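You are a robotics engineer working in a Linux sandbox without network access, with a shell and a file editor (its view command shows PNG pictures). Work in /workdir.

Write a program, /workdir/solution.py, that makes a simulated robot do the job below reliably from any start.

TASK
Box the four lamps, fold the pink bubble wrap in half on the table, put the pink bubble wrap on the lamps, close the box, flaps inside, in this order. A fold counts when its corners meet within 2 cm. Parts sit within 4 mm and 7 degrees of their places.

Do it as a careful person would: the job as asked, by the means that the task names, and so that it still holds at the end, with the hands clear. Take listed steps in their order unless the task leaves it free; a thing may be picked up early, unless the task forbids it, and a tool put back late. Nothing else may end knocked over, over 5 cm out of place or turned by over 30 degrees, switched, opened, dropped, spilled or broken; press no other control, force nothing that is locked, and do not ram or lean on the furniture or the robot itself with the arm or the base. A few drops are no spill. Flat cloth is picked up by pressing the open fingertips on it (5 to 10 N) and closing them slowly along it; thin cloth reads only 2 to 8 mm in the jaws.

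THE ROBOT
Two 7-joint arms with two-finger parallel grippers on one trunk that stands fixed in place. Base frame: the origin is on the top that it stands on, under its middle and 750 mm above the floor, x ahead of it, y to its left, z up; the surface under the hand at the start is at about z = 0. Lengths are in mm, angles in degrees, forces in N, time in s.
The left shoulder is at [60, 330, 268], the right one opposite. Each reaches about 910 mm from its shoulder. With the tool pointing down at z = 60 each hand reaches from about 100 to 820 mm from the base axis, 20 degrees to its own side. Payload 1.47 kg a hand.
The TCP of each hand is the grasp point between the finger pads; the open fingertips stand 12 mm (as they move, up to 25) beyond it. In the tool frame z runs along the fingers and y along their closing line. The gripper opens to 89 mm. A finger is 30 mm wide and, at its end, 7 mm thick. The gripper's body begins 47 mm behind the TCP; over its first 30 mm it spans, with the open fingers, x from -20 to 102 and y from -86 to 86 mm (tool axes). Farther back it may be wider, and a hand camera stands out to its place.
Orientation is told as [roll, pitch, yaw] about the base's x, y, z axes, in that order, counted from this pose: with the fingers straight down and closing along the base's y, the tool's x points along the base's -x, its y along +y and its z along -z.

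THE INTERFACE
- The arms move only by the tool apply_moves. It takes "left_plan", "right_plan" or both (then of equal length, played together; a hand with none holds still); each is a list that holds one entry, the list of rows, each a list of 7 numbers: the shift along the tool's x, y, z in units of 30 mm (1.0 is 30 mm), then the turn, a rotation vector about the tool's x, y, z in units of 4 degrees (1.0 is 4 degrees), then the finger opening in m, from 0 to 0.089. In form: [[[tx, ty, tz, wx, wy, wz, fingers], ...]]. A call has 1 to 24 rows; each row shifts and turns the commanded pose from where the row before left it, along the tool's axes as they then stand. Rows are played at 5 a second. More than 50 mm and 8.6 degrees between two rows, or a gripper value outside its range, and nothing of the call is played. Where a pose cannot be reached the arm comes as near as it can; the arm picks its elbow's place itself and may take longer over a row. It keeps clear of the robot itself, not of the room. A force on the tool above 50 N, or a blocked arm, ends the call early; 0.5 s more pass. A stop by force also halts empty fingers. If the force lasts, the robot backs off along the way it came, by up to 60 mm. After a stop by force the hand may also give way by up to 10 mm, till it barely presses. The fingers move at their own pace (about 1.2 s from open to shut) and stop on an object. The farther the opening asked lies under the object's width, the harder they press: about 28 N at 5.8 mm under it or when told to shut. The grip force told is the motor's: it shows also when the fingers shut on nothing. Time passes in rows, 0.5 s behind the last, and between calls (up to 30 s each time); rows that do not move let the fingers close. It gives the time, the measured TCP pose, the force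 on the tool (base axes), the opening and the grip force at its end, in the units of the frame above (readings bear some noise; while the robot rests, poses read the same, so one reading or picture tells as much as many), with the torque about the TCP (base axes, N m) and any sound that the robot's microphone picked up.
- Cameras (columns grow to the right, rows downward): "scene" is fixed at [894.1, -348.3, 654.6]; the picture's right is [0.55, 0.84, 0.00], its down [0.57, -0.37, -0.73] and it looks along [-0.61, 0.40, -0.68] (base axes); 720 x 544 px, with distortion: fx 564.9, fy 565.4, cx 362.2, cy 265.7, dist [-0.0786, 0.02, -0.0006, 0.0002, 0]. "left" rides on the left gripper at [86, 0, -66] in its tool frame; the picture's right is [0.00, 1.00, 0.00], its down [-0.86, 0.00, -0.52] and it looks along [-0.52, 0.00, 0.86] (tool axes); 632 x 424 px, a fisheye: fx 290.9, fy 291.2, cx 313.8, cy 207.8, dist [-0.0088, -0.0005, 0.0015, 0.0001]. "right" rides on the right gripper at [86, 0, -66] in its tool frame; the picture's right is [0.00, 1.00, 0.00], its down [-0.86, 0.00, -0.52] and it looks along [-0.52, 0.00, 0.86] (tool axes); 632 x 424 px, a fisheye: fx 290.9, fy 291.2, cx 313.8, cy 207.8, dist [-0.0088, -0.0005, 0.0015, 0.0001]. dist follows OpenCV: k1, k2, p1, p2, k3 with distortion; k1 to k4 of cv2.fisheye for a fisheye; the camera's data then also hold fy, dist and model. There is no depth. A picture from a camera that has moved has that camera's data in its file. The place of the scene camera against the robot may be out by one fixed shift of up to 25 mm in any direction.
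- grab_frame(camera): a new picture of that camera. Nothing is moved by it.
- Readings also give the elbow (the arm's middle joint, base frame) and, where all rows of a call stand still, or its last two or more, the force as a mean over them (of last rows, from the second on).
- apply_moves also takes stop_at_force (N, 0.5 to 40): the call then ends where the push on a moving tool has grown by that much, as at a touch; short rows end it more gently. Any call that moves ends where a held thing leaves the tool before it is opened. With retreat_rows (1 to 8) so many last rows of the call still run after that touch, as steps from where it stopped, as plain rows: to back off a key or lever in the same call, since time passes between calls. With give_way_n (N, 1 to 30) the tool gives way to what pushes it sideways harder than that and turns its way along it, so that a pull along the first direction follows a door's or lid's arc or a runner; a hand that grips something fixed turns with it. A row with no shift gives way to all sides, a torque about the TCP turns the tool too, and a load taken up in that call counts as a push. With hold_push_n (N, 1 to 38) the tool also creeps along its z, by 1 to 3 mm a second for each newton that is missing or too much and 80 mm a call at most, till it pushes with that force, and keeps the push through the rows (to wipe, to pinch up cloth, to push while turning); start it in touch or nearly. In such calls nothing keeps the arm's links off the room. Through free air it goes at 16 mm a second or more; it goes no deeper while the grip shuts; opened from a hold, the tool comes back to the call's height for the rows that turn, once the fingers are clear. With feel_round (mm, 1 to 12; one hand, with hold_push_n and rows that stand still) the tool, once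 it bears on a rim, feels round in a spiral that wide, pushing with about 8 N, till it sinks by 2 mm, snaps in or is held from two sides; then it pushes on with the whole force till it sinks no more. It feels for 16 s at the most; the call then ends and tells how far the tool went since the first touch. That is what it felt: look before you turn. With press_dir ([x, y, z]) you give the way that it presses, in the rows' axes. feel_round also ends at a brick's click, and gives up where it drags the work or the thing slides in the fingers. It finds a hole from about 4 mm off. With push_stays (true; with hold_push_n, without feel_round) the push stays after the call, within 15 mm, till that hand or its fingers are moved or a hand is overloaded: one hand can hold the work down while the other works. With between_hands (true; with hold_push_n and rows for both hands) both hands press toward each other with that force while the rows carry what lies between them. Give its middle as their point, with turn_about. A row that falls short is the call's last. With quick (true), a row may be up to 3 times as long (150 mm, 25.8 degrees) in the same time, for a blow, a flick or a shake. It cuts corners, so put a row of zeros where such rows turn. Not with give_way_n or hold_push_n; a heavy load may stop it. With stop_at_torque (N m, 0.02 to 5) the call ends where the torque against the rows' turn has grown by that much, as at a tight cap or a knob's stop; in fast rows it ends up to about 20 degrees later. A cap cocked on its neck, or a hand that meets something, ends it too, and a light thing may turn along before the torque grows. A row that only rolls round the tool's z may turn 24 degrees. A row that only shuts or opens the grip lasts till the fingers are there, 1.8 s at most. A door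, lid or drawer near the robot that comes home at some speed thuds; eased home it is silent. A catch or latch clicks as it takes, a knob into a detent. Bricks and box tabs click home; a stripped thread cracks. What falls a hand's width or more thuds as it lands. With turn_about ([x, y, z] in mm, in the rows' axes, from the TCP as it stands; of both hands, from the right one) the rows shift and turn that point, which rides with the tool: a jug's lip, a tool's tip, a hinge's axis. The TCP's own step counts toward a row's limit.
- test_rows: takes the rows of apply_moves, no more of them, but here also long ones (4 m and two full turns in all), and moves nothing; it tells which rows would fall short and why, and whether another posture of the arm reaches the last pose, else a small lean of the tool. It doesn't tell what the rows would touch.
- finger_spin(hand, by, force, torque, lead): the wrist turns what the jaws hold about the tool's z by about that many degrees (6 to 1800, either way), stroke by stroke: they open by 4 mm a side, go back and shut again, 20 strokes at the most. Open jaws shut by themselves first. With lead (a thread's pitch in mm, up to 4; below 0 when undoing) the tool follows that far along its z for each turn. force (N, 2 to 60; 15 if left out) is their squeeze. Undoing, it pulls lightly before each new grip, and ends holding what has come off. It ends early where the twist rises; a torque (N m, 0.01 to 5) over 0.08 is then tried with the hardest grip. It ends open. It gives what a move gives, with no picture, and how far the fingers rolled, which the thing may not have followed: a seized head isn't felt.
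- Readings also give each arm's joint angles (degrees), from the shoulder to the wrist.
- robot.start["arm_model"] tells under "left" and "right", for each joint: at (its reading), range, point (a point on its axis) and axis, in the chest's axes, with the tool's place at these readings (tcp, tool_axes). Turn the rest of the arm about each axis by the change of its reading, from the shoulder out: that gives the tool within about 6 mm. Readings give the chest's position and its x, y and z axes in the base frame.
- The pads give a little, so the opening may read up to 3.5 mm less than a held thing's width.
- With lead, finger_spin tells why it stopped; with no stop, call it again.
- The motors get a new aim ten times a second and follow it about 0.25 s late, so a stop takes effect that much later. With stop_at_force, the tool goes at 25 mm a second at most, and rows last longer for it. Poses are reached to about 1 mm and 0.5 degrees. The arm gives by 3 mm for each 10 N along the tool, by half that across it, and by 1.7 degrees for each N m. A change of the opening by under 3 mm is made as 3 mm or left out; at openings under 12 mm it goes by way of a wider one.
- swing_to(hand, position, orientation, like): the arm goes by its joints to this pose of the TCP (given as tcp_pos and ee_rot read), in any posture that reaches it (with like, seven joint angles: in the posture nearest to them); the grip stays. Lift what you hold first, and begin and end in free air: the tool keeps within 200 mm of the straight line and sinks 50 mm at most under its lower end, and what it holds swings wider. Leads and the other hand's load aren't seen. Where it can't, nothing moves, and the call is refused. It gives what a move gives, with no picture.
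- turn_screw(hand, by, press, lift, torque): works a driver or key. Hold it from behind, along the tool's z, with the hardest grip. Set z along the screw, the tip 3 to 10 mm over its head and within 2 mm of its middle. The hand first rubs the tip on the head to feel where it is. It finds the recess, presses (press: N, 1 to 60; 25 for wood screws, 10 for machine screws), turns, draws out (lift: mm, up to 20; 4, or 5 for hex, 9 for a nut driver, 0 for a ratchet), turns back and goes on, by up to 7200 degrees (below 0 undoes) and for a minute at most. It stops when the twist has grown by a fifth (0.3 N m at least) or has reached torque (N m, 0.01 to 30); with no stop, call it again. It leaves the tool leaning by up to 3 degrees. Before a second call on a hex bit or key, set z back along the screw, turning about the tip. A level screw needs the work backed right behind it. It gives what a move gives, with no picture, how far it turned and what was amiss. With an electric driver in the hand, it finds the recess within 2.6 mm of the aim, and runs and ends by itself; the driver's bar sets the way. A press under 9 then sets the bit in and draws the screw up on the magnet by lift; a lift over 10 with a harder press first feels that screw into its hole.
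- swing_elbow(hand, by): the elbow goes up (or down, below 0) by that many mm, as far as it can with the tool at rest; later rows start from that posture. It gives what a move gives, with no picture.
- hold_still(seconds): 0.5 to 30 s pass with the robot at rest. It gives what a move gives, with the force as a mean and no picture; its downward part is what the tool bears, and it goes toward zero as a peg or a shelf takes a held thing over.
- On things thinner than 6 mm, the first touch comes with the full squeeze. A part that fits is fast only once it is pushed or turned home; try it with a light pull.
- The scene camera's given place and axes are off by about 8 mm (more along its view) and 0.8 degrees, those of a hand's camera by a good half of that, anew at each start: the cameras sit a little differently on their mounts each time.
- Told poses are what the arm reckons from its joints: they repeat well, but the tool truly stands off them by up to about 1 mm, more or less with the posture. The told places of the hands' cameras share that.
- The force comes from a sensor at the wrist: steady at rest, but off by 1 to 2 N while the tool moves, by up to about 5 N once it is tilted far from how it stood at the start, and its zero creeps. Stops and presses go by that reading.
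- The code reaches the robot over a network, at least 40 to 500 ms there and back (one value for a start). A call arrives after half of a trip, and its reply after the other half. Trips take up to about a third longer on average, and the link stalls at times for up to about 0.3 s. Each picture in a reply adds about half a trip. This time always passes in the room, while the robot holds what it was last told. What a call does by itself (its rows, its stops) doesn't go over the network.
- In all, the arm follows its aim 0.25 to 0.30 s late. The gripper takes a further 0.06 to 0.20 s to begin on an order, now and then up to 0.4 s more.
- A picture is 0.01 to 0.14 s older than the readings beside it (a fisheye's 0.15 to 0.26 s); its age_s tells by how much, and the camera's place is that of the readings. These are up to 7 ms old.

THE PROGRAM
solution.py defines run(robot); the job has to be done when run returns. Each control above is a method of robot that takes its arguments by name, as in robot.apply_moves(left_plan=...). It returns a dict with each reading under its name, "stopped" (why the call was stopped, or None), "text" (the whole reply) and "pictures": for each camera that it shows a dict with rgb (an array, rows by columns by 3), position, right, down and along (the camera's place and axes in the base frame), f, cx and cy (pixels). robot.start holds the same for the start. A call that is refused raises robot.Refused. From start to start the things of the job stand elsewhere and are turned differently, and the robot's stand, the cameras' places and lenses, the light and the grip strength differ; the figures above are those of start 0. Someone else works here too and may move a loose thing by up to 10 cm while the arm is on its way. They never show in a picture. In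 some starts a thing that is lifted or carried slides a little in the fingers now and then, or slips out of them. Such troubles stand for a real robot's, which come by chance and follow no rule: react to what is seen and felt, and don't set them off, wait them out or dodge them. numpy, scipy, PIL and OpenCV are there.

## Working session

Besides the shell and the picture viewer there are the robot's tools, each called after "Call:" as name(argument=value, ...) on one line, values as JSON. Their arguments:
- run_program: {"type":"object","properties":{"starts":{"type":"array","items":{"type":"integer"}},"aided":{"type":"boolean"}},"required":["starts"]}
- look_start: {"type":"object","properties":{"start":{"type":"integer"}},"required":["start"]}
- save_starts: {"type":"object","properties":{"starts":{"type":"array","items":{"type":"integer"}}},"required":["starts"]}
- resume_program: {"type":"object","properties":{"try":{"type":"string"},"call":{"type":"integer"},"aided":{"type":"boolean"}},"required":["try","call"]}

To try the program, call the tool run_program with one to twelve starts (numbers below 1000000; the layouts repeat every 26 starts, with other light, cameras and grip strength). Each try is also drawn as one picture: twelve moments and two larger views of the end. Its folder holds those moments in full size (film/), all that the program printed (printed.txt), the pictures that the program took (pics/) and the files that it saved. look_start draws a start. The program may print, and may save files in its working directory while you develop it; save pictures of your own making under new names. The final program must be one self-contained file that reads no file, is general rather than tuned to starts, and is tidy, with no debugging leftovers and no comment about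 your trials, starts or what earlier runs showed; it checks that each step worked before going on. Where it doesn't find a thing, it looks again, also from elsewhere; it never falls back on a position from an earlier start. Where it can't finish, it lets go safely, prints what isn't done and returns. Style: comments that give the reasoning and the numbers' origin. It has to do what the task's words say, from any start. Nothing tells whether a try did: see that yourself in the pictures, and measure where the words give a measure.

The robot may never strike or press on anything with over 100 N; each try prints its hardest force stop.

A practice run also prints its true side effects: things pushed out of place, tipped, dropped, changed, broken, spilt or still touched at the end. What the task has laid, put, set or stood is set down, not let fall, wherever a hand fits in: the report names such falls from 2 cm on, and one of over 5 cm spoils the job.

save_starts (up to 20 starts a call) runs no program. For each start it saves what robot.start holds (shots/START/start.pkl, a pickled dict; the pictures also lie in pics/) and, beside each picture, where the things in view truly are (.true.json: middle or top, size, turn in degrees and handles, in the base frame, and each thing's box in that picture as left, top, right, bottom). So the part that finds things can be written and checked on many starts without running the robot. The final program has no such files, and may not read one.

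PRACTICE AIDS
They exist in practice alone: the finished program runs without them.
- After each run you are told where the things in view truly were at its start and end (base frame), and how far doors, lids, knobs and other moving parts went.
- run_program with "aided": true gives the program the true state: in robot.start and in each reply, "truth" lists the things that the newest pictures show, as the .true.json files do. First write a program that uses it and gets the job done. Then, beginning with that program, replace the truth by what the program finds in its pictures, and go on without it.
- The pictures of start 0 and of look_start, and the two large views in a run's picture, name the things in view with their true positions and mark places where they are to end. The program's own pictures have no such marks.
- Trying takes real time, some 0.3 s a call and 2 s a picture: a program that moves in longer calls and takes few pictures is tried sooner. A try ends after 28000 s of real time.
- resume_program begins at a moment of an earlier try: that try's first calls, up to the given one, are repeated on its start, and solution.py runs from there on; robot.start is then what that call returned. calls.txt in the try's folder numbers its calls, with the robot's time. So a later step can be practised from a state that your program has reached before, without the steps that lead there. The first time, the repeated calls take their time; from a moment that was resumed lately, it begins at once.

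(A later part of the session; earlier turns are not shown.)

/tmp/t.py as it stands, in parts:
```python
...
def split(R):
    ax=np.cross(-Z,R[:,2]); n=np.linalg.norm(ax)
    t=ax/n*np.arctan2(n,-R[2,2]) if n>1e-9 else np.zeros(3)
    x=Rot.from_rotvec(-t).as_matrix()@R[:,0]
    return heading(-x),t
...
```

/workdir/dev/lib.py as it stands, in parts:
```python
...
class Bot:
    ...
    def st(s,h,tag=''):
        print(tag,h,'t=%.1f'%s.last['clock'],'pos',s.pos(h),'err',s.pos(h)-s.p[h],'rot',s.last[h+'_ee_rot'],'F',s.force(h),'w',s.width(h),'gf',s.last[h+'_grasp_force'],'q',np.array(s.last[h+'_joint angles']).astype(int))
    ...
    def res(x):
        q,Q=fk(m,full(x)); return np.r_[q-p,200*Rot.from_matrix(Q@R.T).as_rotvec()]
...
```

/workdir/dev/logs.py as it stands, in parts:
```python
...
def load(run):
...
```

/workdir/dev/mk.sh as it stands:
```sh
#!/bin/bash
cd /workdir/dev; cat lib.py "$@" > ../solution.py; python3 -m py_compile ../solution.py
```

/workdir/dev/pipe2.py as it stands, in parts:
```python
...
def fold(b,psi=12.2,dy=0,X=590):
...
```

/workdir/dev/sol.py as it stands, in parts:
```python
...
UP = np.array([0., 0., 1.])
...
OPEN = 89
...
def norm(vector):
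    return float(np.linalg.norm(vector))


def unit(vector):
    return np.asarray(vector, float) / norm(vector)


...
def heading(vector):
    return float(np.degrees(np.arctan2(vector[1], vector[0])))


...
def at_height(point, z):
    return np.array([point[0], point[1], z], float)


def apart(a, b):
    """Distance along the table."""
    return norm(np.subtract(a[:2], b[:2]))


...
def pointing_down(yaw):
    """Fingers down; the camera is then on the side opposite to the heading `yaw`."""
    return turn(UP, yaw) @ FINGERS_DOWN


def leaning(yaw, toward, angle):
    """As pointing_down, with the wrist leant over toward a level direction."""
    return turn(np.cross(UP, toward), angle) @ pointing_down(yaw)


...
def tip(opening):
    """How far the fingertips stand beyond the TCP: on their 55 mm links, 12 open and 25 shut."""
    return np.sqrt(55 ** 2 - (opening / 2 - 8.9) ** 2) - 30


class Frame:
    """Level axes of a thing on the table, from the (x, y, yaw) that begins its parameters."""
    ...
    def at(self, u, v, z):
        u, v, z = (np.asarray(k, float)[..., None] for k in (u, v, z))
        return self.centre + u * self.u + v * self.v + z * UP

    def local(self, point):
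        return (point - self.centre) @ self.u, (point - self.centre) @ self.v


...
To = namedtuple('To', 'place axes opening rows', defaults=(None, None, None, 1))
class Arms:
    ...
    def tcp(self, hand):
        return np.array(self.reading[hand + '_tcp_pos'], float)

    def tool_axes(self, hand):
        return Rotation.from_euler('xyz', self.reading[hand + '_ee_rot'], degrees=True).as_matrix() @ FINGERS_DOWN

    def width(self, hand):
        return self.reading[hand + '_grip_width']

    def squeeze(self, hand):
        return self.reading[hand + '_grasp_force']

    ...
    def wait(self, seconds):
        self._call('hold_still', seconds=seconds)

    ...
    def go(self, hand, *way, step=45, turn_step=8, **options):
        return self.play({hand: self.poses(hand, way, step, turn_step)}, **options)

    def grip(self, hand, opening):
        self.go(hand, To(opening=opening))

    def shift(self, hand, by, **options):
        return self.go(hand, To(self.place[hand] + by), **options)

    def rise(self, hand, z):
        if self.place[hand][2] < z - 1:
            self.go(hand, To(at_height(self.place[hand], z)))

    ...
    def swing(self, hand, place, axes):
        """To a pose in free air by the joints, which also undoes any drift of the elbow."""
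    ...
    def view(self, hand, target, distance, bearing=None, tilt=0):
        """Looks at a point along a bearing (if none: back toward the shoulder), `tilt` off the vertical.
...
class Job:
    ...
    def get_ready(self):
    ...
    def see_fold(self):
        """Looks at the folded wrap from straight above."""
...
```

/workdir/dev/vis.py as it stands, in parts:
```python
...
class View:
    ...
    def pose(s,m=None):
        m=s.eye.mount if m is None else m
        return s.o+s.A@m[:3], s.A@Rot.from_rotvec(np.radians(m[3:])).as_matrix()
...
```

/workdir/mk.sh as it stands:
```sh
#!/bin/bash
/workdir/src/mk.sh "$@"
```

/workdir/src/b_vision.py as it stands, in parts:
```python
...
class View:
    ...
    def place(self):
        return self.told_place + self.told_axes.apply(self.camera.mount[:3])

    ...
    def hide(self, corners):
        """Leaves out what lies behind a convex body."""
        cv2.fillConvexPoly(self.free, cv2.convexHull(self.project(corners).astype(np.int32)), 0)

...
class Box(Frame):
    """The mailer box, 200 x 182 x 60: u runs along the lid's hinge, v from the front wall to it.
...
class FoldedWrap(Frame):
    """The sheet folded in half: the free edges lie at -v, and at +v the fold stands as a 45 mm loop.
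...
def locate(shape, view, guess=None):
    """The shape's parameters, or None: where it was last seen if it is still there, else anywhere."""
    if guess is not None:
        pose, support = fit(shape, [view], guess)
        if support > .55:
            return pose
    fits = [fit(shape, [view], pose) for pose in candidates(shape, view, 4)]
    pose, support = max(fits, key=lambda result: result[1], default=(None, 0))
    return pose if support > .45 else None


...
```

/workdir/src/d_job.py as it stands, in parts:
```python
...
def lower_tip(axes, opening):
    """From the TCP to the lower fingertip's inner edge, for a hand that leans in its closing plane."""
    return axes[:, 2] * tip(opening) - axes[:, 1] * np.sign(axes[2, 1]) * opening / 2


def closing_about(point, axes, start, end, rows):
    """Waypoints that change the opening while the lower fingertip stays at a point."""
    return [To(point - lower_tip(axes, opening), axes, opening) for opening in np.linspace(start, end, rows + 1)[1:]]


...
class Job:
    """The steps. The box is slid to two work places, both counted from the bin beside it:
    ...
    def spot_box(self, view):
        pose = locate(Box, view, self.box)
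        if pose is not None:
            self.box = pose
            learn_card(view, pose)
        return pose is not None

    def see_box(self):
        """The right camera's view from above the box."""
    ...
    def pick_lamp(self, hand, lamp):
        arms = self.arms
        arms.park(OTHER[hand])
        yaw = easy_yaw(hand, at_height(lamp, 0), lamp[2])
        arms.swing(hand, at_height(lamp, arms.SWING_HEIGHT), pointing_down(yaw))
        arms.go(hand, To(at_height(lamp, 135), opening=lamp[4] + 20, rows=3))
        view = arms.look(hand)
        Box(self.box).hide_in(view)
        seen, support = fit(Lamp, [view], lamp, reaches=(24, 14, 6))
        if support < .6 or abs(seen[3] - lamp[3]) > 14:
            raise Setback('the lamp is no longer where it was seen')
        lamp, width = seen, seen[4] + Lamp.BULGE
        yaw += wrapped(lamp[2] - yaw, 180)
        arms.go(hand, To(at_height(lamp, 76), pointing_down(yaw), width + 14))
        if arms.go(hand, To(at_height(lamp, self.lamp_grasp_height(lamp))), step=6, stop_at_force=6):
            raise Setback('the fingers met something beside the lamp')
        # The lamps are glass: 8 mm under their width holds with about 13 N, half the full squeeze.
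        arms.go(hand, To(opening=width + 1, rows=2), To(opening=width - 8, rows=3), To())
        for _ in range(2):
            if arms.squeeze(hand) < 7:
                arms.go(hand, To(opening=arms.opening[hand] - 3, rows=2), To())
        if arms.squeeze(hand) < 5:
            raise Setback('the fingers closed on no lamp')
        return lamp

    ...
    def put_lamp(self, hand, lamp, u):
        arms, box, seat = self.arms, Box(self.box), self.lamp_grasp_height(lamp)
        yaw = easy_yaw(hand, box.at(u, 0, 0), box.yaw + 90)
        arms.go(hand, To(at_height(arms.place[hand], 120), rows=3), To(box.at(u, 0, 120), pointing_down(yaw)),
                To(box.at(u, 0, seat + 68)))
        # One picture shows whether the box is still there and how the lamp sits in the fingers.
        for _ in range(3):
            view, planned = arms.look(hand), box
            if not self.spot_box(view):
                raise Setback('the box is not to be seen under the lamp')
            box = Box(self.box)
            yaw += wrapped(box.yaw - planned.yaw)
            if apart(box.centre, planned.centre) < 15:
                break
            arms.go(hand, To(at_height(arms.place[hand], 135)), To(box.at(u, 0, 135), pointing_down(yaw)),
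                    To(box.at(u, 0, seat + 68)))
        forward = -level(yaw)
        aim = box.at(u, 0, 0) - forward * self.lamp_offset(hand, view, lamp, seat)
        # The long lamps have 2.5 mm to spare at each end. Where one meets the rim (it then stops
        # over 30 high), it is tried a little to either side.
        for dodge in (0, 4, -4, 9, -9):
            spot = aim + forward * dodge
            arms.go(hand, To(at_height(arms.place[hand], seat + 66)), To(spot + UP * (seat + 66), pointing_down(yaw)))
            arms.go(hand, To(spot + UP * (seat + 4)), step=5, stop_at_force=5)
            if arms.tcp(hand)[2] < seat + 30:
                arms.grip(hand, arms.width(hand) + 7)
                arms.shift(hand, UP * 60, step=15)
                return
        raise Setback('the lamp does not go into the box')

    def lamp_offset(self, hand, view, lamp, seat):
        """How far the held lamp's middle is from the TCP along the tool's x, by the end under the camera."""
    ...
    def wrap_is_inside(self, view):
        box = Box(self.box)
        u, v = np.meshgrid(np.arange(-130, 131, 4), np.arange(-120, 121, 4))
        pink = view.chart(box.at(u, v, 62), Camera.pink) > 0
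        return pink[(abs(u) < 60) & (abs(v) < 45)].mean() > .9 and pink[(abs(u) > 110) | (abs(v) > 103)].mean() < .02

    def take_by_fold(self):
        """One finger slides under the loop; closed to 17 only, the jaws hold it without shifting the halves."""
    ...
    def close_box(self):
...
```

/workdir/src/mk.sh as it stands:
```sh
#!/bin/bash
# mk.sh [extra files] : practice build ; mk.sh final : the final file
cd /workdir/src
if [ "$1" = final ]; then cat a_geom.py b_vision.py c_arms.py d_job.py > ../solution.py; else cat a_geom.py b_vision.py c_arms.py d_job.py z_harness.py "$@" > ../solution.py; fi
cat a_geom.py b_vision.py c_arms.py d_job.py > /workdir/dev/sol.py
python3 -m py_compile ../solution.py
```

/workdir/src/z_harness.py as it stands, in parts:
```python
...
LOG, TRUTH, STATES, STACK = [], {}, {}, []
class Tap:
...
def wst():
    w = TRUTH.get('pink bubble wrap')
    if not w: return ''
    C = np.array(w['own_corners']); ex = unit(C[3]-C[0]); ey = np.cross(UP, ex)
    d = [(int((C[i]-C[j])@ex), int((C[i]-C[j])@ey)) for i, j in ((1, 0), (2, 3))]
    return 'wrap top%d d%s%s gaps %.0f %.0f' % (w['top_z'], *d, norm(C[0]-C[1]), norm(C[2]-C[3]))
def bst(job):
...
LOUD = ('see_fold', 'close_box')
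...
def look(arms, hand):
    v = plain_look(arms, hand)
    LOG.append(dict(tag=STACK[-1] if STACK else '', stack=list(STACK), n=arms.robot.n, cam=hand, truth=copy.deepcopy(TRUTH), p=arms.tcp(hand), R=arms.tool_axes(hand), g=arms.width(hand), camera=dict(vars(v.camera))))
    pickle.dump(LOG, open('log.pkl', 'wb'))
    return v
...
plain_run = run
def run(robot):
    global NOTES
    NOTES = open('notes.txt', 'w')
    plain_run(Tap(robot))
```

View /workdir/dev/a.png

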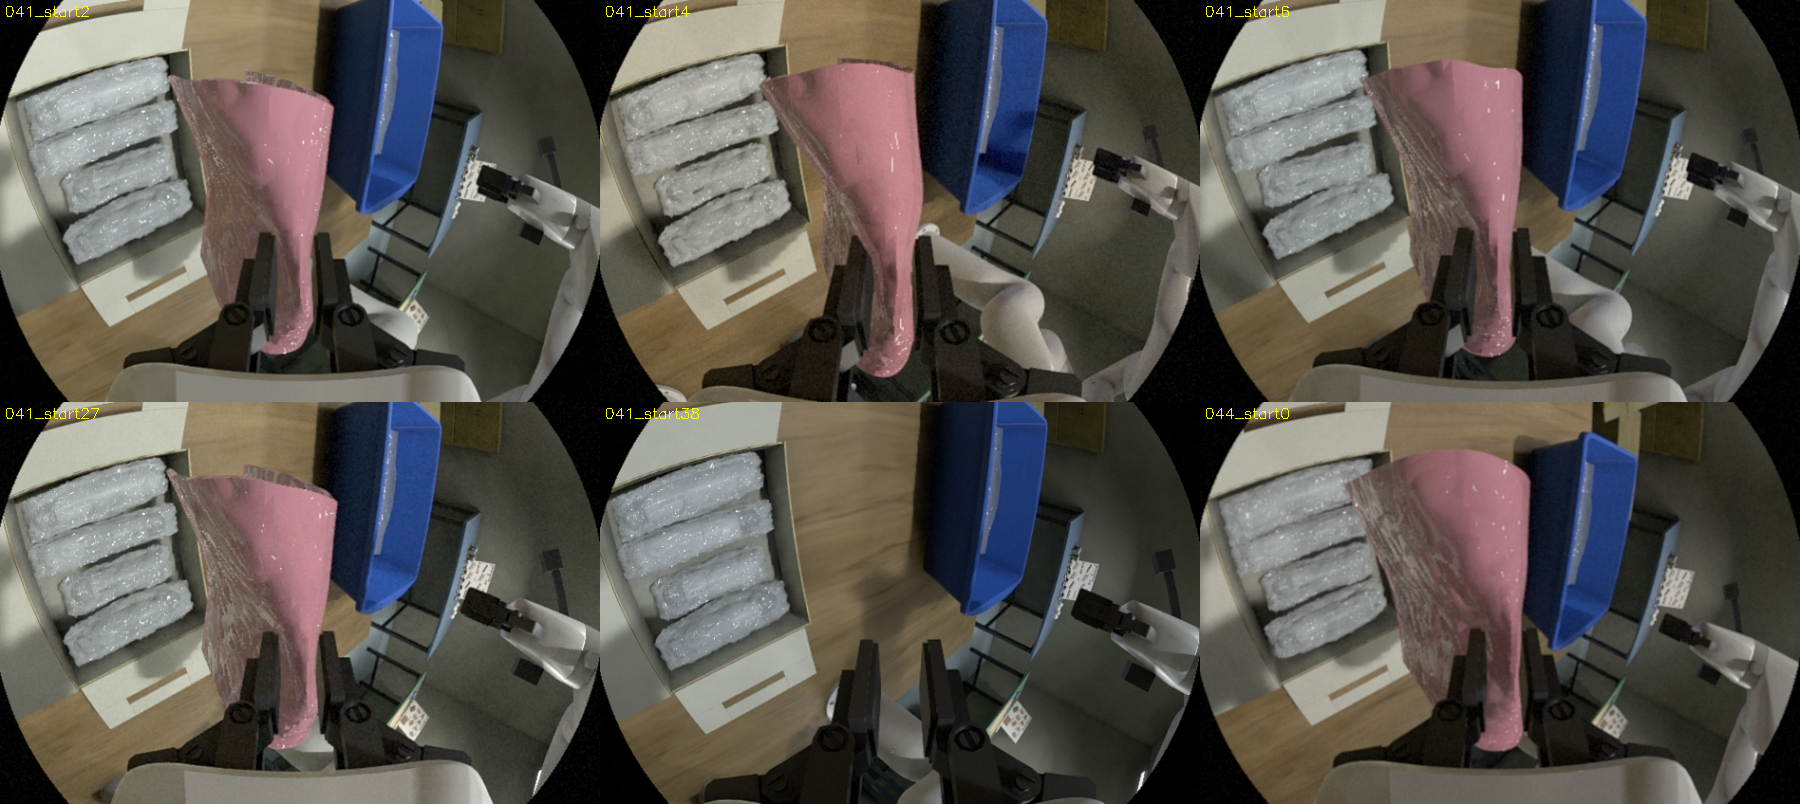

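```bash
cd /workdir/src; python3 - <<'E'
s=open('d_job.py').read()
def rep(a,b):
    global s
    assert s.count(a)==1,(s.count(a),a)
    s=s.replace(a,b)
rep('''            view, planned = arms.look(hand), box
            if not self.spot_box(view):
''','''            view, planned = arms.look(hand), box
            offset = self.lamp_offset(hand, view, lamp, seat)
            held = np.stack(np.meshgrid((-95, 95), (-28, 28), (seat - 42, seat)), -1).reshape(-1, 3)
            view.hide(arms.tcp(hand) + held @ arms.tool_axes(hand).T)
            if not self.spot_box(view):
''')
rep("aim = box.at(u, 0, 0) - forward * self.lamp_offset(hand, view, lamp, seat)","aim = box.at(u, 0, 0) - forward * offset")
rep('''        # The lamps are glass: 8 mm under their width holds with about 13 N, half the full squeeze.
        arms.go(hand, To(opening=width + 1, rows=2), To(opening=width - 8, rows=3), To())''','''        # The lamps are glass: 7 mm under their width holds with about 13 N, half the full squeeze.
        arms.go(hand, To(opening=width + 1, rows=2), To(opening=width - 7, rows=3), To())''')
open('d_job.py','w').write(s)
s=open('b_vision.py').read()
rep("        if support > .55:\n            return pose","        if support > .45:\n            return pose")
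open('b_vision.py','w').write(s)
s=open('z_harness.py').read()
rep("    plain_run(Tap(robot))","    STATES['model'] = {k: robot.start[k] for k in ('arm_model', 'chest position')}\n    plain_run(Tap(robot))")
rep('''    C = np.array(w['own_corners']); ex = unit(C[3]-C[0]); ey = np.cross(UP, ex)
''','''    C = np.array(w['own_corners']); ex = unit(C[3]-C[0]); ey = np.cross(UP, ex); b = TRUTH.get('mailer box'); loc = ''
    if b and apart(w['centre'], b['centre']) < 110:
        f = Frame([*b['centre'][:2], b['yaw']]); loc = ' in box ' + ' '.join('(%d,%d,%d)' % (*f.local(c), c[2]) for c in C)
''')
rep("norm(C[0]-C[1]), norm(C[2]-C[3]))","norm(C[0]-C[1]), norm(C[2]-C[3])) + loc")
open('z_harness.py','w').write(s)
E
cat > res.py <<'E'
#!/usr/bin/env python3
# res.py body.py RUN:CALL ... : builds a practice solution that resumes with the saved state and runs body(job)
import sys,pickle,base64,subprocess,re,zlib
S=[]
for a in sys.argv[2:]:
    r,c=a.split(':'); st=pickle.load(open(f'/workdir/runs/{r}/states.pkl','rb')); k=max(n for n in st if n!='model' and n<=int(c)); d=dict(st[k])
    d['model']=st.get('model') or {k:pickle.load(open('/workdir/shots/%s/start.pkl'%r.split('start')[1],'rb'))[k] for k in ('arm_model','chest position')}
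    d['clock']=[float(l.split()[1]) for l in open(f'/workdir/runs/{r}/calls.txt') if l.split()[0]==c][0]; d['name']=a; d['n']=int(c); print(a,k,d['at'],d['clock']); S.append(d)
open('/workdir/src/r_state.py','w').write(open(sys.argv[1]).read()+'''
import base64, zlib
SAVED = pickle.loads(zlib.decompress(base64.b64decode(%r)))
def run(robot):
    global NOTES, NAME
    NOTES = open('notes.txt', 'w'); tap = Tap(robot); first = tap.hold_still(seconds=.5)
    d = min(SAVED, key=lambda d: abs(first['clock']-.9-d['clock'])); NAME = d['name']; print(NAME); tap.n += d['n']; STATES['model'] = d['model']
    tap.start = {**first, **d['model']}; job = Job(tap)
    job.bin, job.box, job.wrap, job.lane = d['bin'], d['box'], d['wrap'], d['lane']; job.arms.opening.update(d['opening'])
    for h, c in d['cams'].items(): vars(job.arms.cameras[h]).update(c)
    try: body(job)
    except Setback as e: print('SETBACK', e)
'''%base64.b64encode(zlib.compress(pickle.dumps(S))).decode())
subprocess.run(['/workdir/src/mk.sh','r_state.py'])
E
chmod +x res.py; mkdir -p ../x; cat > ../x/e1.py <<'E'
def body(job):
    arms = job.arms
    job.take_by_fold()
    arms.go('left', To(opening=0, rows=5)); print('w', arms.width('left'), arms.squeeze('left'))
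    arms.opening['left'] = 0
    box = Box(job.box); axes = leaning(box.yaw + 180, box.v, 45)
    def tip_at(v, z): return To(box.at(0, v, z) - lower_tip(axes, 7), axes)
    arms.go('left', tip_at(-25, 245), step=20); arms.wait(1); arms.look('left')
    print('hang', (np.array(TRUTH['pink bubble wrap']['own_corners'])-arms.tcp('left')).round().tolist())
    arms.go('left', *[tip_at(v, z) for v, z in ((-25, 205), (-22, 175), (0, 125), (25, 85), (50, 56))], step=12); arms.look('left'); print('down', wst())
    arms.go('left', *closing_about(box.at(0, 50, 56), axes, 7, 70, 8))
    here = arms.place['left']
    arms.go('left', To(here + box.v * 25 + UP * 10), To(here + box.v * 45 + UP * 30), step=10)
    arms.shift('left', box.v * 90 + UP * 120, step=20)
    print(job.wrap_is_inside(job.see_box()), wst())
    job.close_box()
E
./res.py ../x/e1.py 044_start0:214 044_start3:228
```

```text
044_start0:214 214 take_by_fold 345.1
044_start3:228 228 take_by_fold 343.0
```

Call:
resume_program(try="044_start0", call=214, aided=true)

```text
start 0: the program ran to its end; ended at 442 s after 51 calls; force stops 0; side effects: none; picture: runs/045_start0/film.png
truly, at the start (base frame, mm): mailer box middle [399.0, -199.0, 30.0], turned -13.0 degrees; long wrapped lamp middle [286.0, 256.0, 21.0], turned -87.0 degrees; short wrapped lamp middle [324.0, 176.0, 21.0], turned -92.0 degrees; long wrapped lamp middle [296.0, 108.0, 21.0], turned -88.0 degrees; long wrapped lamp middle [316.0, -1.0, 21.0], turned -100.0 degrees; pink bubble wrap middle [540.0, 115.0, 2.0], its own corners [[458.0, 270.0, 2.0], [458.0, -40.0, 3.0], [622.0, -40.0, 2.0], [622.0, 270.0, 2.0]], 100% lying open; table top [350.0, 50.0, 0.0], turned -90.0 degrees; lamps top [399.0, -199.0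, 45.0], turned -13.0 degrees; mailer box lid middle [440.0, -23.0, 60.0], turned to 180.9 degrees (shut 0.0, open 180.0); mailer box left flap middle [266.0, -165.0, 58.0], turned to 180.1 degrees (shut 0.0, open 180.0); mailer box tuck flap middle [460.0, 68.0, 74.0], turned to 68.0 degrees (shut 90.0, open 0.0); mailer box right flap middle [529.0, -226.0, 76.0], turned to 152.1 degrees (shut 0.0, open 180.0); white weighing tray middle [295.0, 358.0, 13.0], turned -90.0 degrees; green pass sticker middle [350.0, 459.0, 1.0], turned -70.0 degrees; green pass sticker middle [300.0, 455.0, 1.0], turned -80.0 degrees; sticker sheet middle [300.0, 455.0, 0.0], turned -86.0 degrees
truly, at the end (base frame, mm): mailer box middle [480.0, -80.0, 30.0], turned 0.0 degrees; long wrapped lamp middle [552.0, -80.0, 24.0], turned 2.0 degrees; short wrapped lamp middle [464.0, -81.0, 24.0], turned -3.0 degrees; long wrapped lamp middle [509.0, -79.0, 24.0], turned -2.0 degrees; long wrapped lamp middle [409.0, -75.0, 24.0], turned 0.0 degrees; pink bubble wrap middle [476.0, -81.0, 54.0], its own corners [[391.0, -141.0, 41.0], [387.0, -145.0, 45.0], [552.0, -143.0, 50.0], [554.0, -164.0, 44.0]], 49% lying open; table top [350.0, 50.0, 0.0], turned -90.0 degrees; lamps top [480.0, -80.0, 45.0], turned 0.0 degrees; parcel scale tare button middle [237.0, 591.0, 19.0], slid to -0.0 (shut 0.0, open 2.0); parcel scale middle [345.0, 665.0, 9.0], turned -90.0 degrees; green pass sticker middle [250.0, 451.0, 1.0], turned -90.0 degrees; green pass sticker middle [300.0, 455.0, 1.0], turned -80.0 degrees; sticker sheet middle [300.0, 455.0, 0.0], turned -86.0 degrees; green pass sticker middle [350.0, 459.0, 1.0], turned -70.0 degrees; white weighing tray middle [295.0, 358.0, 13.0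], turned -90.0 degrees; marker pen middle [460.0, 470.0, 9.0], turned -70.0 degrees
truly, parts that move: mailer box lid turns from 0 (shut) to 180 (open) degrees: 180.9 at the start, 180.9 to 186.3 on the way, 186.3 at the end; mailer box left flap turns from 0 (shut) to 180 (open) degrees: 180.1 at the start, 2.7 to 180.7 on the way, 36.2 at the end; mailer box tuck flap turns from 90 (shut) to 0 (open) degrees: 68 at the start, 67.9 to 68 on the way, 67.9 at the end; mailer box right flap turns from 0 (shut) to 180 (open) degrees: 152.1 at the start, 2.5 to 152.7 on the way, 34.4 at the end; parcel scale tare button slides from 0 (shut) to 2 (open) mm: -0 at the start, -0 to -0 on the way, -0 at the end; print key slides from 0 (shut) to 3 (open) mm: -0 at the start, -0 to -0 on the way, -0 at the end
044_start0:214
w 6.8 18.2
hang [[-89.0, -33.0, -128.0], [-98.0, -72.0, -117.0], [66.0, -77.0, -131.0], [66.0, -27.0, -159.0]]
down wrap top75 d(2, -20)(1, 6) gaps 21 10 in box (-91,-56,42) (-92,-77,45) (73,-80,47) (70,-86,39)
True wrap top88 d(-7, -5)(-7, 14) gaps 10 17 in box (-86,-59,41) (-94,-63,45) (71,-67,49) (77,-82,44)
SETBACK the open box is not to be seen
```

```bash
cd /workdir; cat > x/e2.py <<'E'
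def dd():
    C = np.array(TRUTH['pink bubble wrap']['own_corners']); ex = unit(C[3]-C[0]); ey = np.cross(UP, ex)
    a, b = C[1]-C[0], C[2]-C[3]
    return 'dx%4.0f dy%4.0f rot%4.0f gap%3.0f yaw%4.0f' % ((a+b)@ex/2, (a+b)@ey/2, (b-a)@ey, max(norm(a), norm(b)), heading(ex))
def even(job, dist=40):
    arms, sheet = job.arms, Frame(job.wrap)
    start = sheet.at(0, -job.wrap[4]-22, 0); axes = pointing_down(sheet.yaw+180)
    arms.swing('left', start+UP*arms.SWING_HEIGHT, axes)
    arms.go('left', To(start+UP*(tip(0)+10), opening=0, rows=6))
    arms.go('left', To(start+UP*(tip(0)-6)), step=3, stop_at_force=3); z = arms.tcp('left')[2]
    arms.shift('left', UP*.5+sheet.v*(15+dist), step=5)
    arms.shift('left', -sheet.v*12+UP*5); arms.rise('left', 120); arms.grip('left', OPEN)
    job.wrap[:2] += sheet.v[:2]*dist*.6
    return z
def lay(job, v0, out=.7):
    arms = job.arms; fold = Frame([540, job.lane+v0, 0]); axes = leaning(180, fold.v, 45)
    tips_at = lambda v, z: To(fold.at(0, v, z) - axes[:, 2] * 24, axes)
    arms.go('left', tips_at(-165, 170), step=15, turn_step=6)
    arms.go('left', *[tips_at(v, z) for v, z in ((-115, 120), (-65, 70), (-25, 35), (0, 12))], step=12)
    held = dd(); point = arms.place['left'] + lower_tip(axes, 7)
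    arms.go('left', *[to._replace(place=to.place + fold.v * out * max(0, to.opening - 15)) for to in closing_about(point, axes, 7, 70, 8)])
    here = arms.place['left']
    arms.go('left', To(here + fold.v * 15 + UP * 2), To(here + fold.v * 25 + UP * 80), step=20)
    job.wrap = np.array([540, job.lane+v0+10, 0, *FoldedWrap.rest]); return held
def take(job, mode, dyaw, depth):
    arms, sheet = job.arms, Frame(job.wrap); tw = Frame([0, 0, sheet.yaw+dyaw])
    axes, opening = leaning(tw.yaw + 180, tw.v, 45), 66
    point = sheet.at(0, -depth, 9); ready = point - lower_tip(axes, opening)
    arms.swing('left', at_height(ready + sheet.v * 45, arms.SWING_HEIGHT), axes)
    arms.go('left', To(ready + sheet.v * 45 + UP * 60, opening=opening), To(ready + sheet.v * 40), step=20)
    arms.go('left', To(ready), step=8)
    if mode == 0: arms.go('left', *closing_about(point, axes, opening, 7, 10), To(opening=0, rows=3))
    else: arms.go('left', *closing_about(point, axes, opening, 17, 8), To(rows=3))
    here = arms.place['left']
    arms.go('left', To(here + sheet.v * -30 + UP * 60), step=15)
    if mode == 1: arms.go('left', To(opening=0, rows=5))
    arms.go('left', To(here + sheet.v * -80 + UP * 170), step=15)
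    if mode == 2: arms.go('left', To(opening=0, rows=5))
def pinch(job, s):
    arms = job.arms; pose = job.wrap.copy(); pose[:2] += Frame(pose).v[:2]*s; opening = 60; axes = pointing_down(pose[2]+192.2)
    arms.swing('left', at_height(pose, arms.SWING_HEIGHT), axes)
    arms.go('left', To(at_height(pose, 80), axes, opening), To(at_height(pose, tip(opening) + 14)))
    arms.go('left', To(at_height(pose, tip(opening) - 5)), step=3, stop_at_force=3)
    arms.go('left', To(), To(opening=0, rows=12), To(rows=2), hold_push_n=7)
    arms.go('left', To(arms.place['left'] + UP * 180, pointing_down(180)), step=20)
def run(robot):
    global NOTES, LOUD
    NOTES = open('notes.txt', 'w'); out = open('out.txt', 'w'); LOUD = (); job = Job(Tap(robot)); rng = np.random.default_rng(int(abs(robot.start['left_tcp_pos'][0])*10))
    P = lambda *a: print(*a, file=out, flush=True)
    try:
        job.get_ready(); s = 8
        pinch(job, s); held = lay(job, 535); job.see_fold(); P('first s', s, '| held', held, '| free', dd(), job.wrap[2:])
        for k in range(3):
            z = even(job, 40 if k == 0 else 25); job.see_fold(); P('  even z%.1f' % z, dd(), job.wrap[2:])
            mode, dyaw = rng.integers(3), rng.choice([-6, 0, 6])
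            take(job, mode, dyaw, 24); held = lay(job, 540); job.see_fold(); P('  mode', mode, 'dyaw', dyaw, '| held', held, '| free', dd(), job.wrap[2:])
    except Setback as e: P('SETBACK', e)
E
./mk.sh ../x/e2.py
```

```text
(no output)
```

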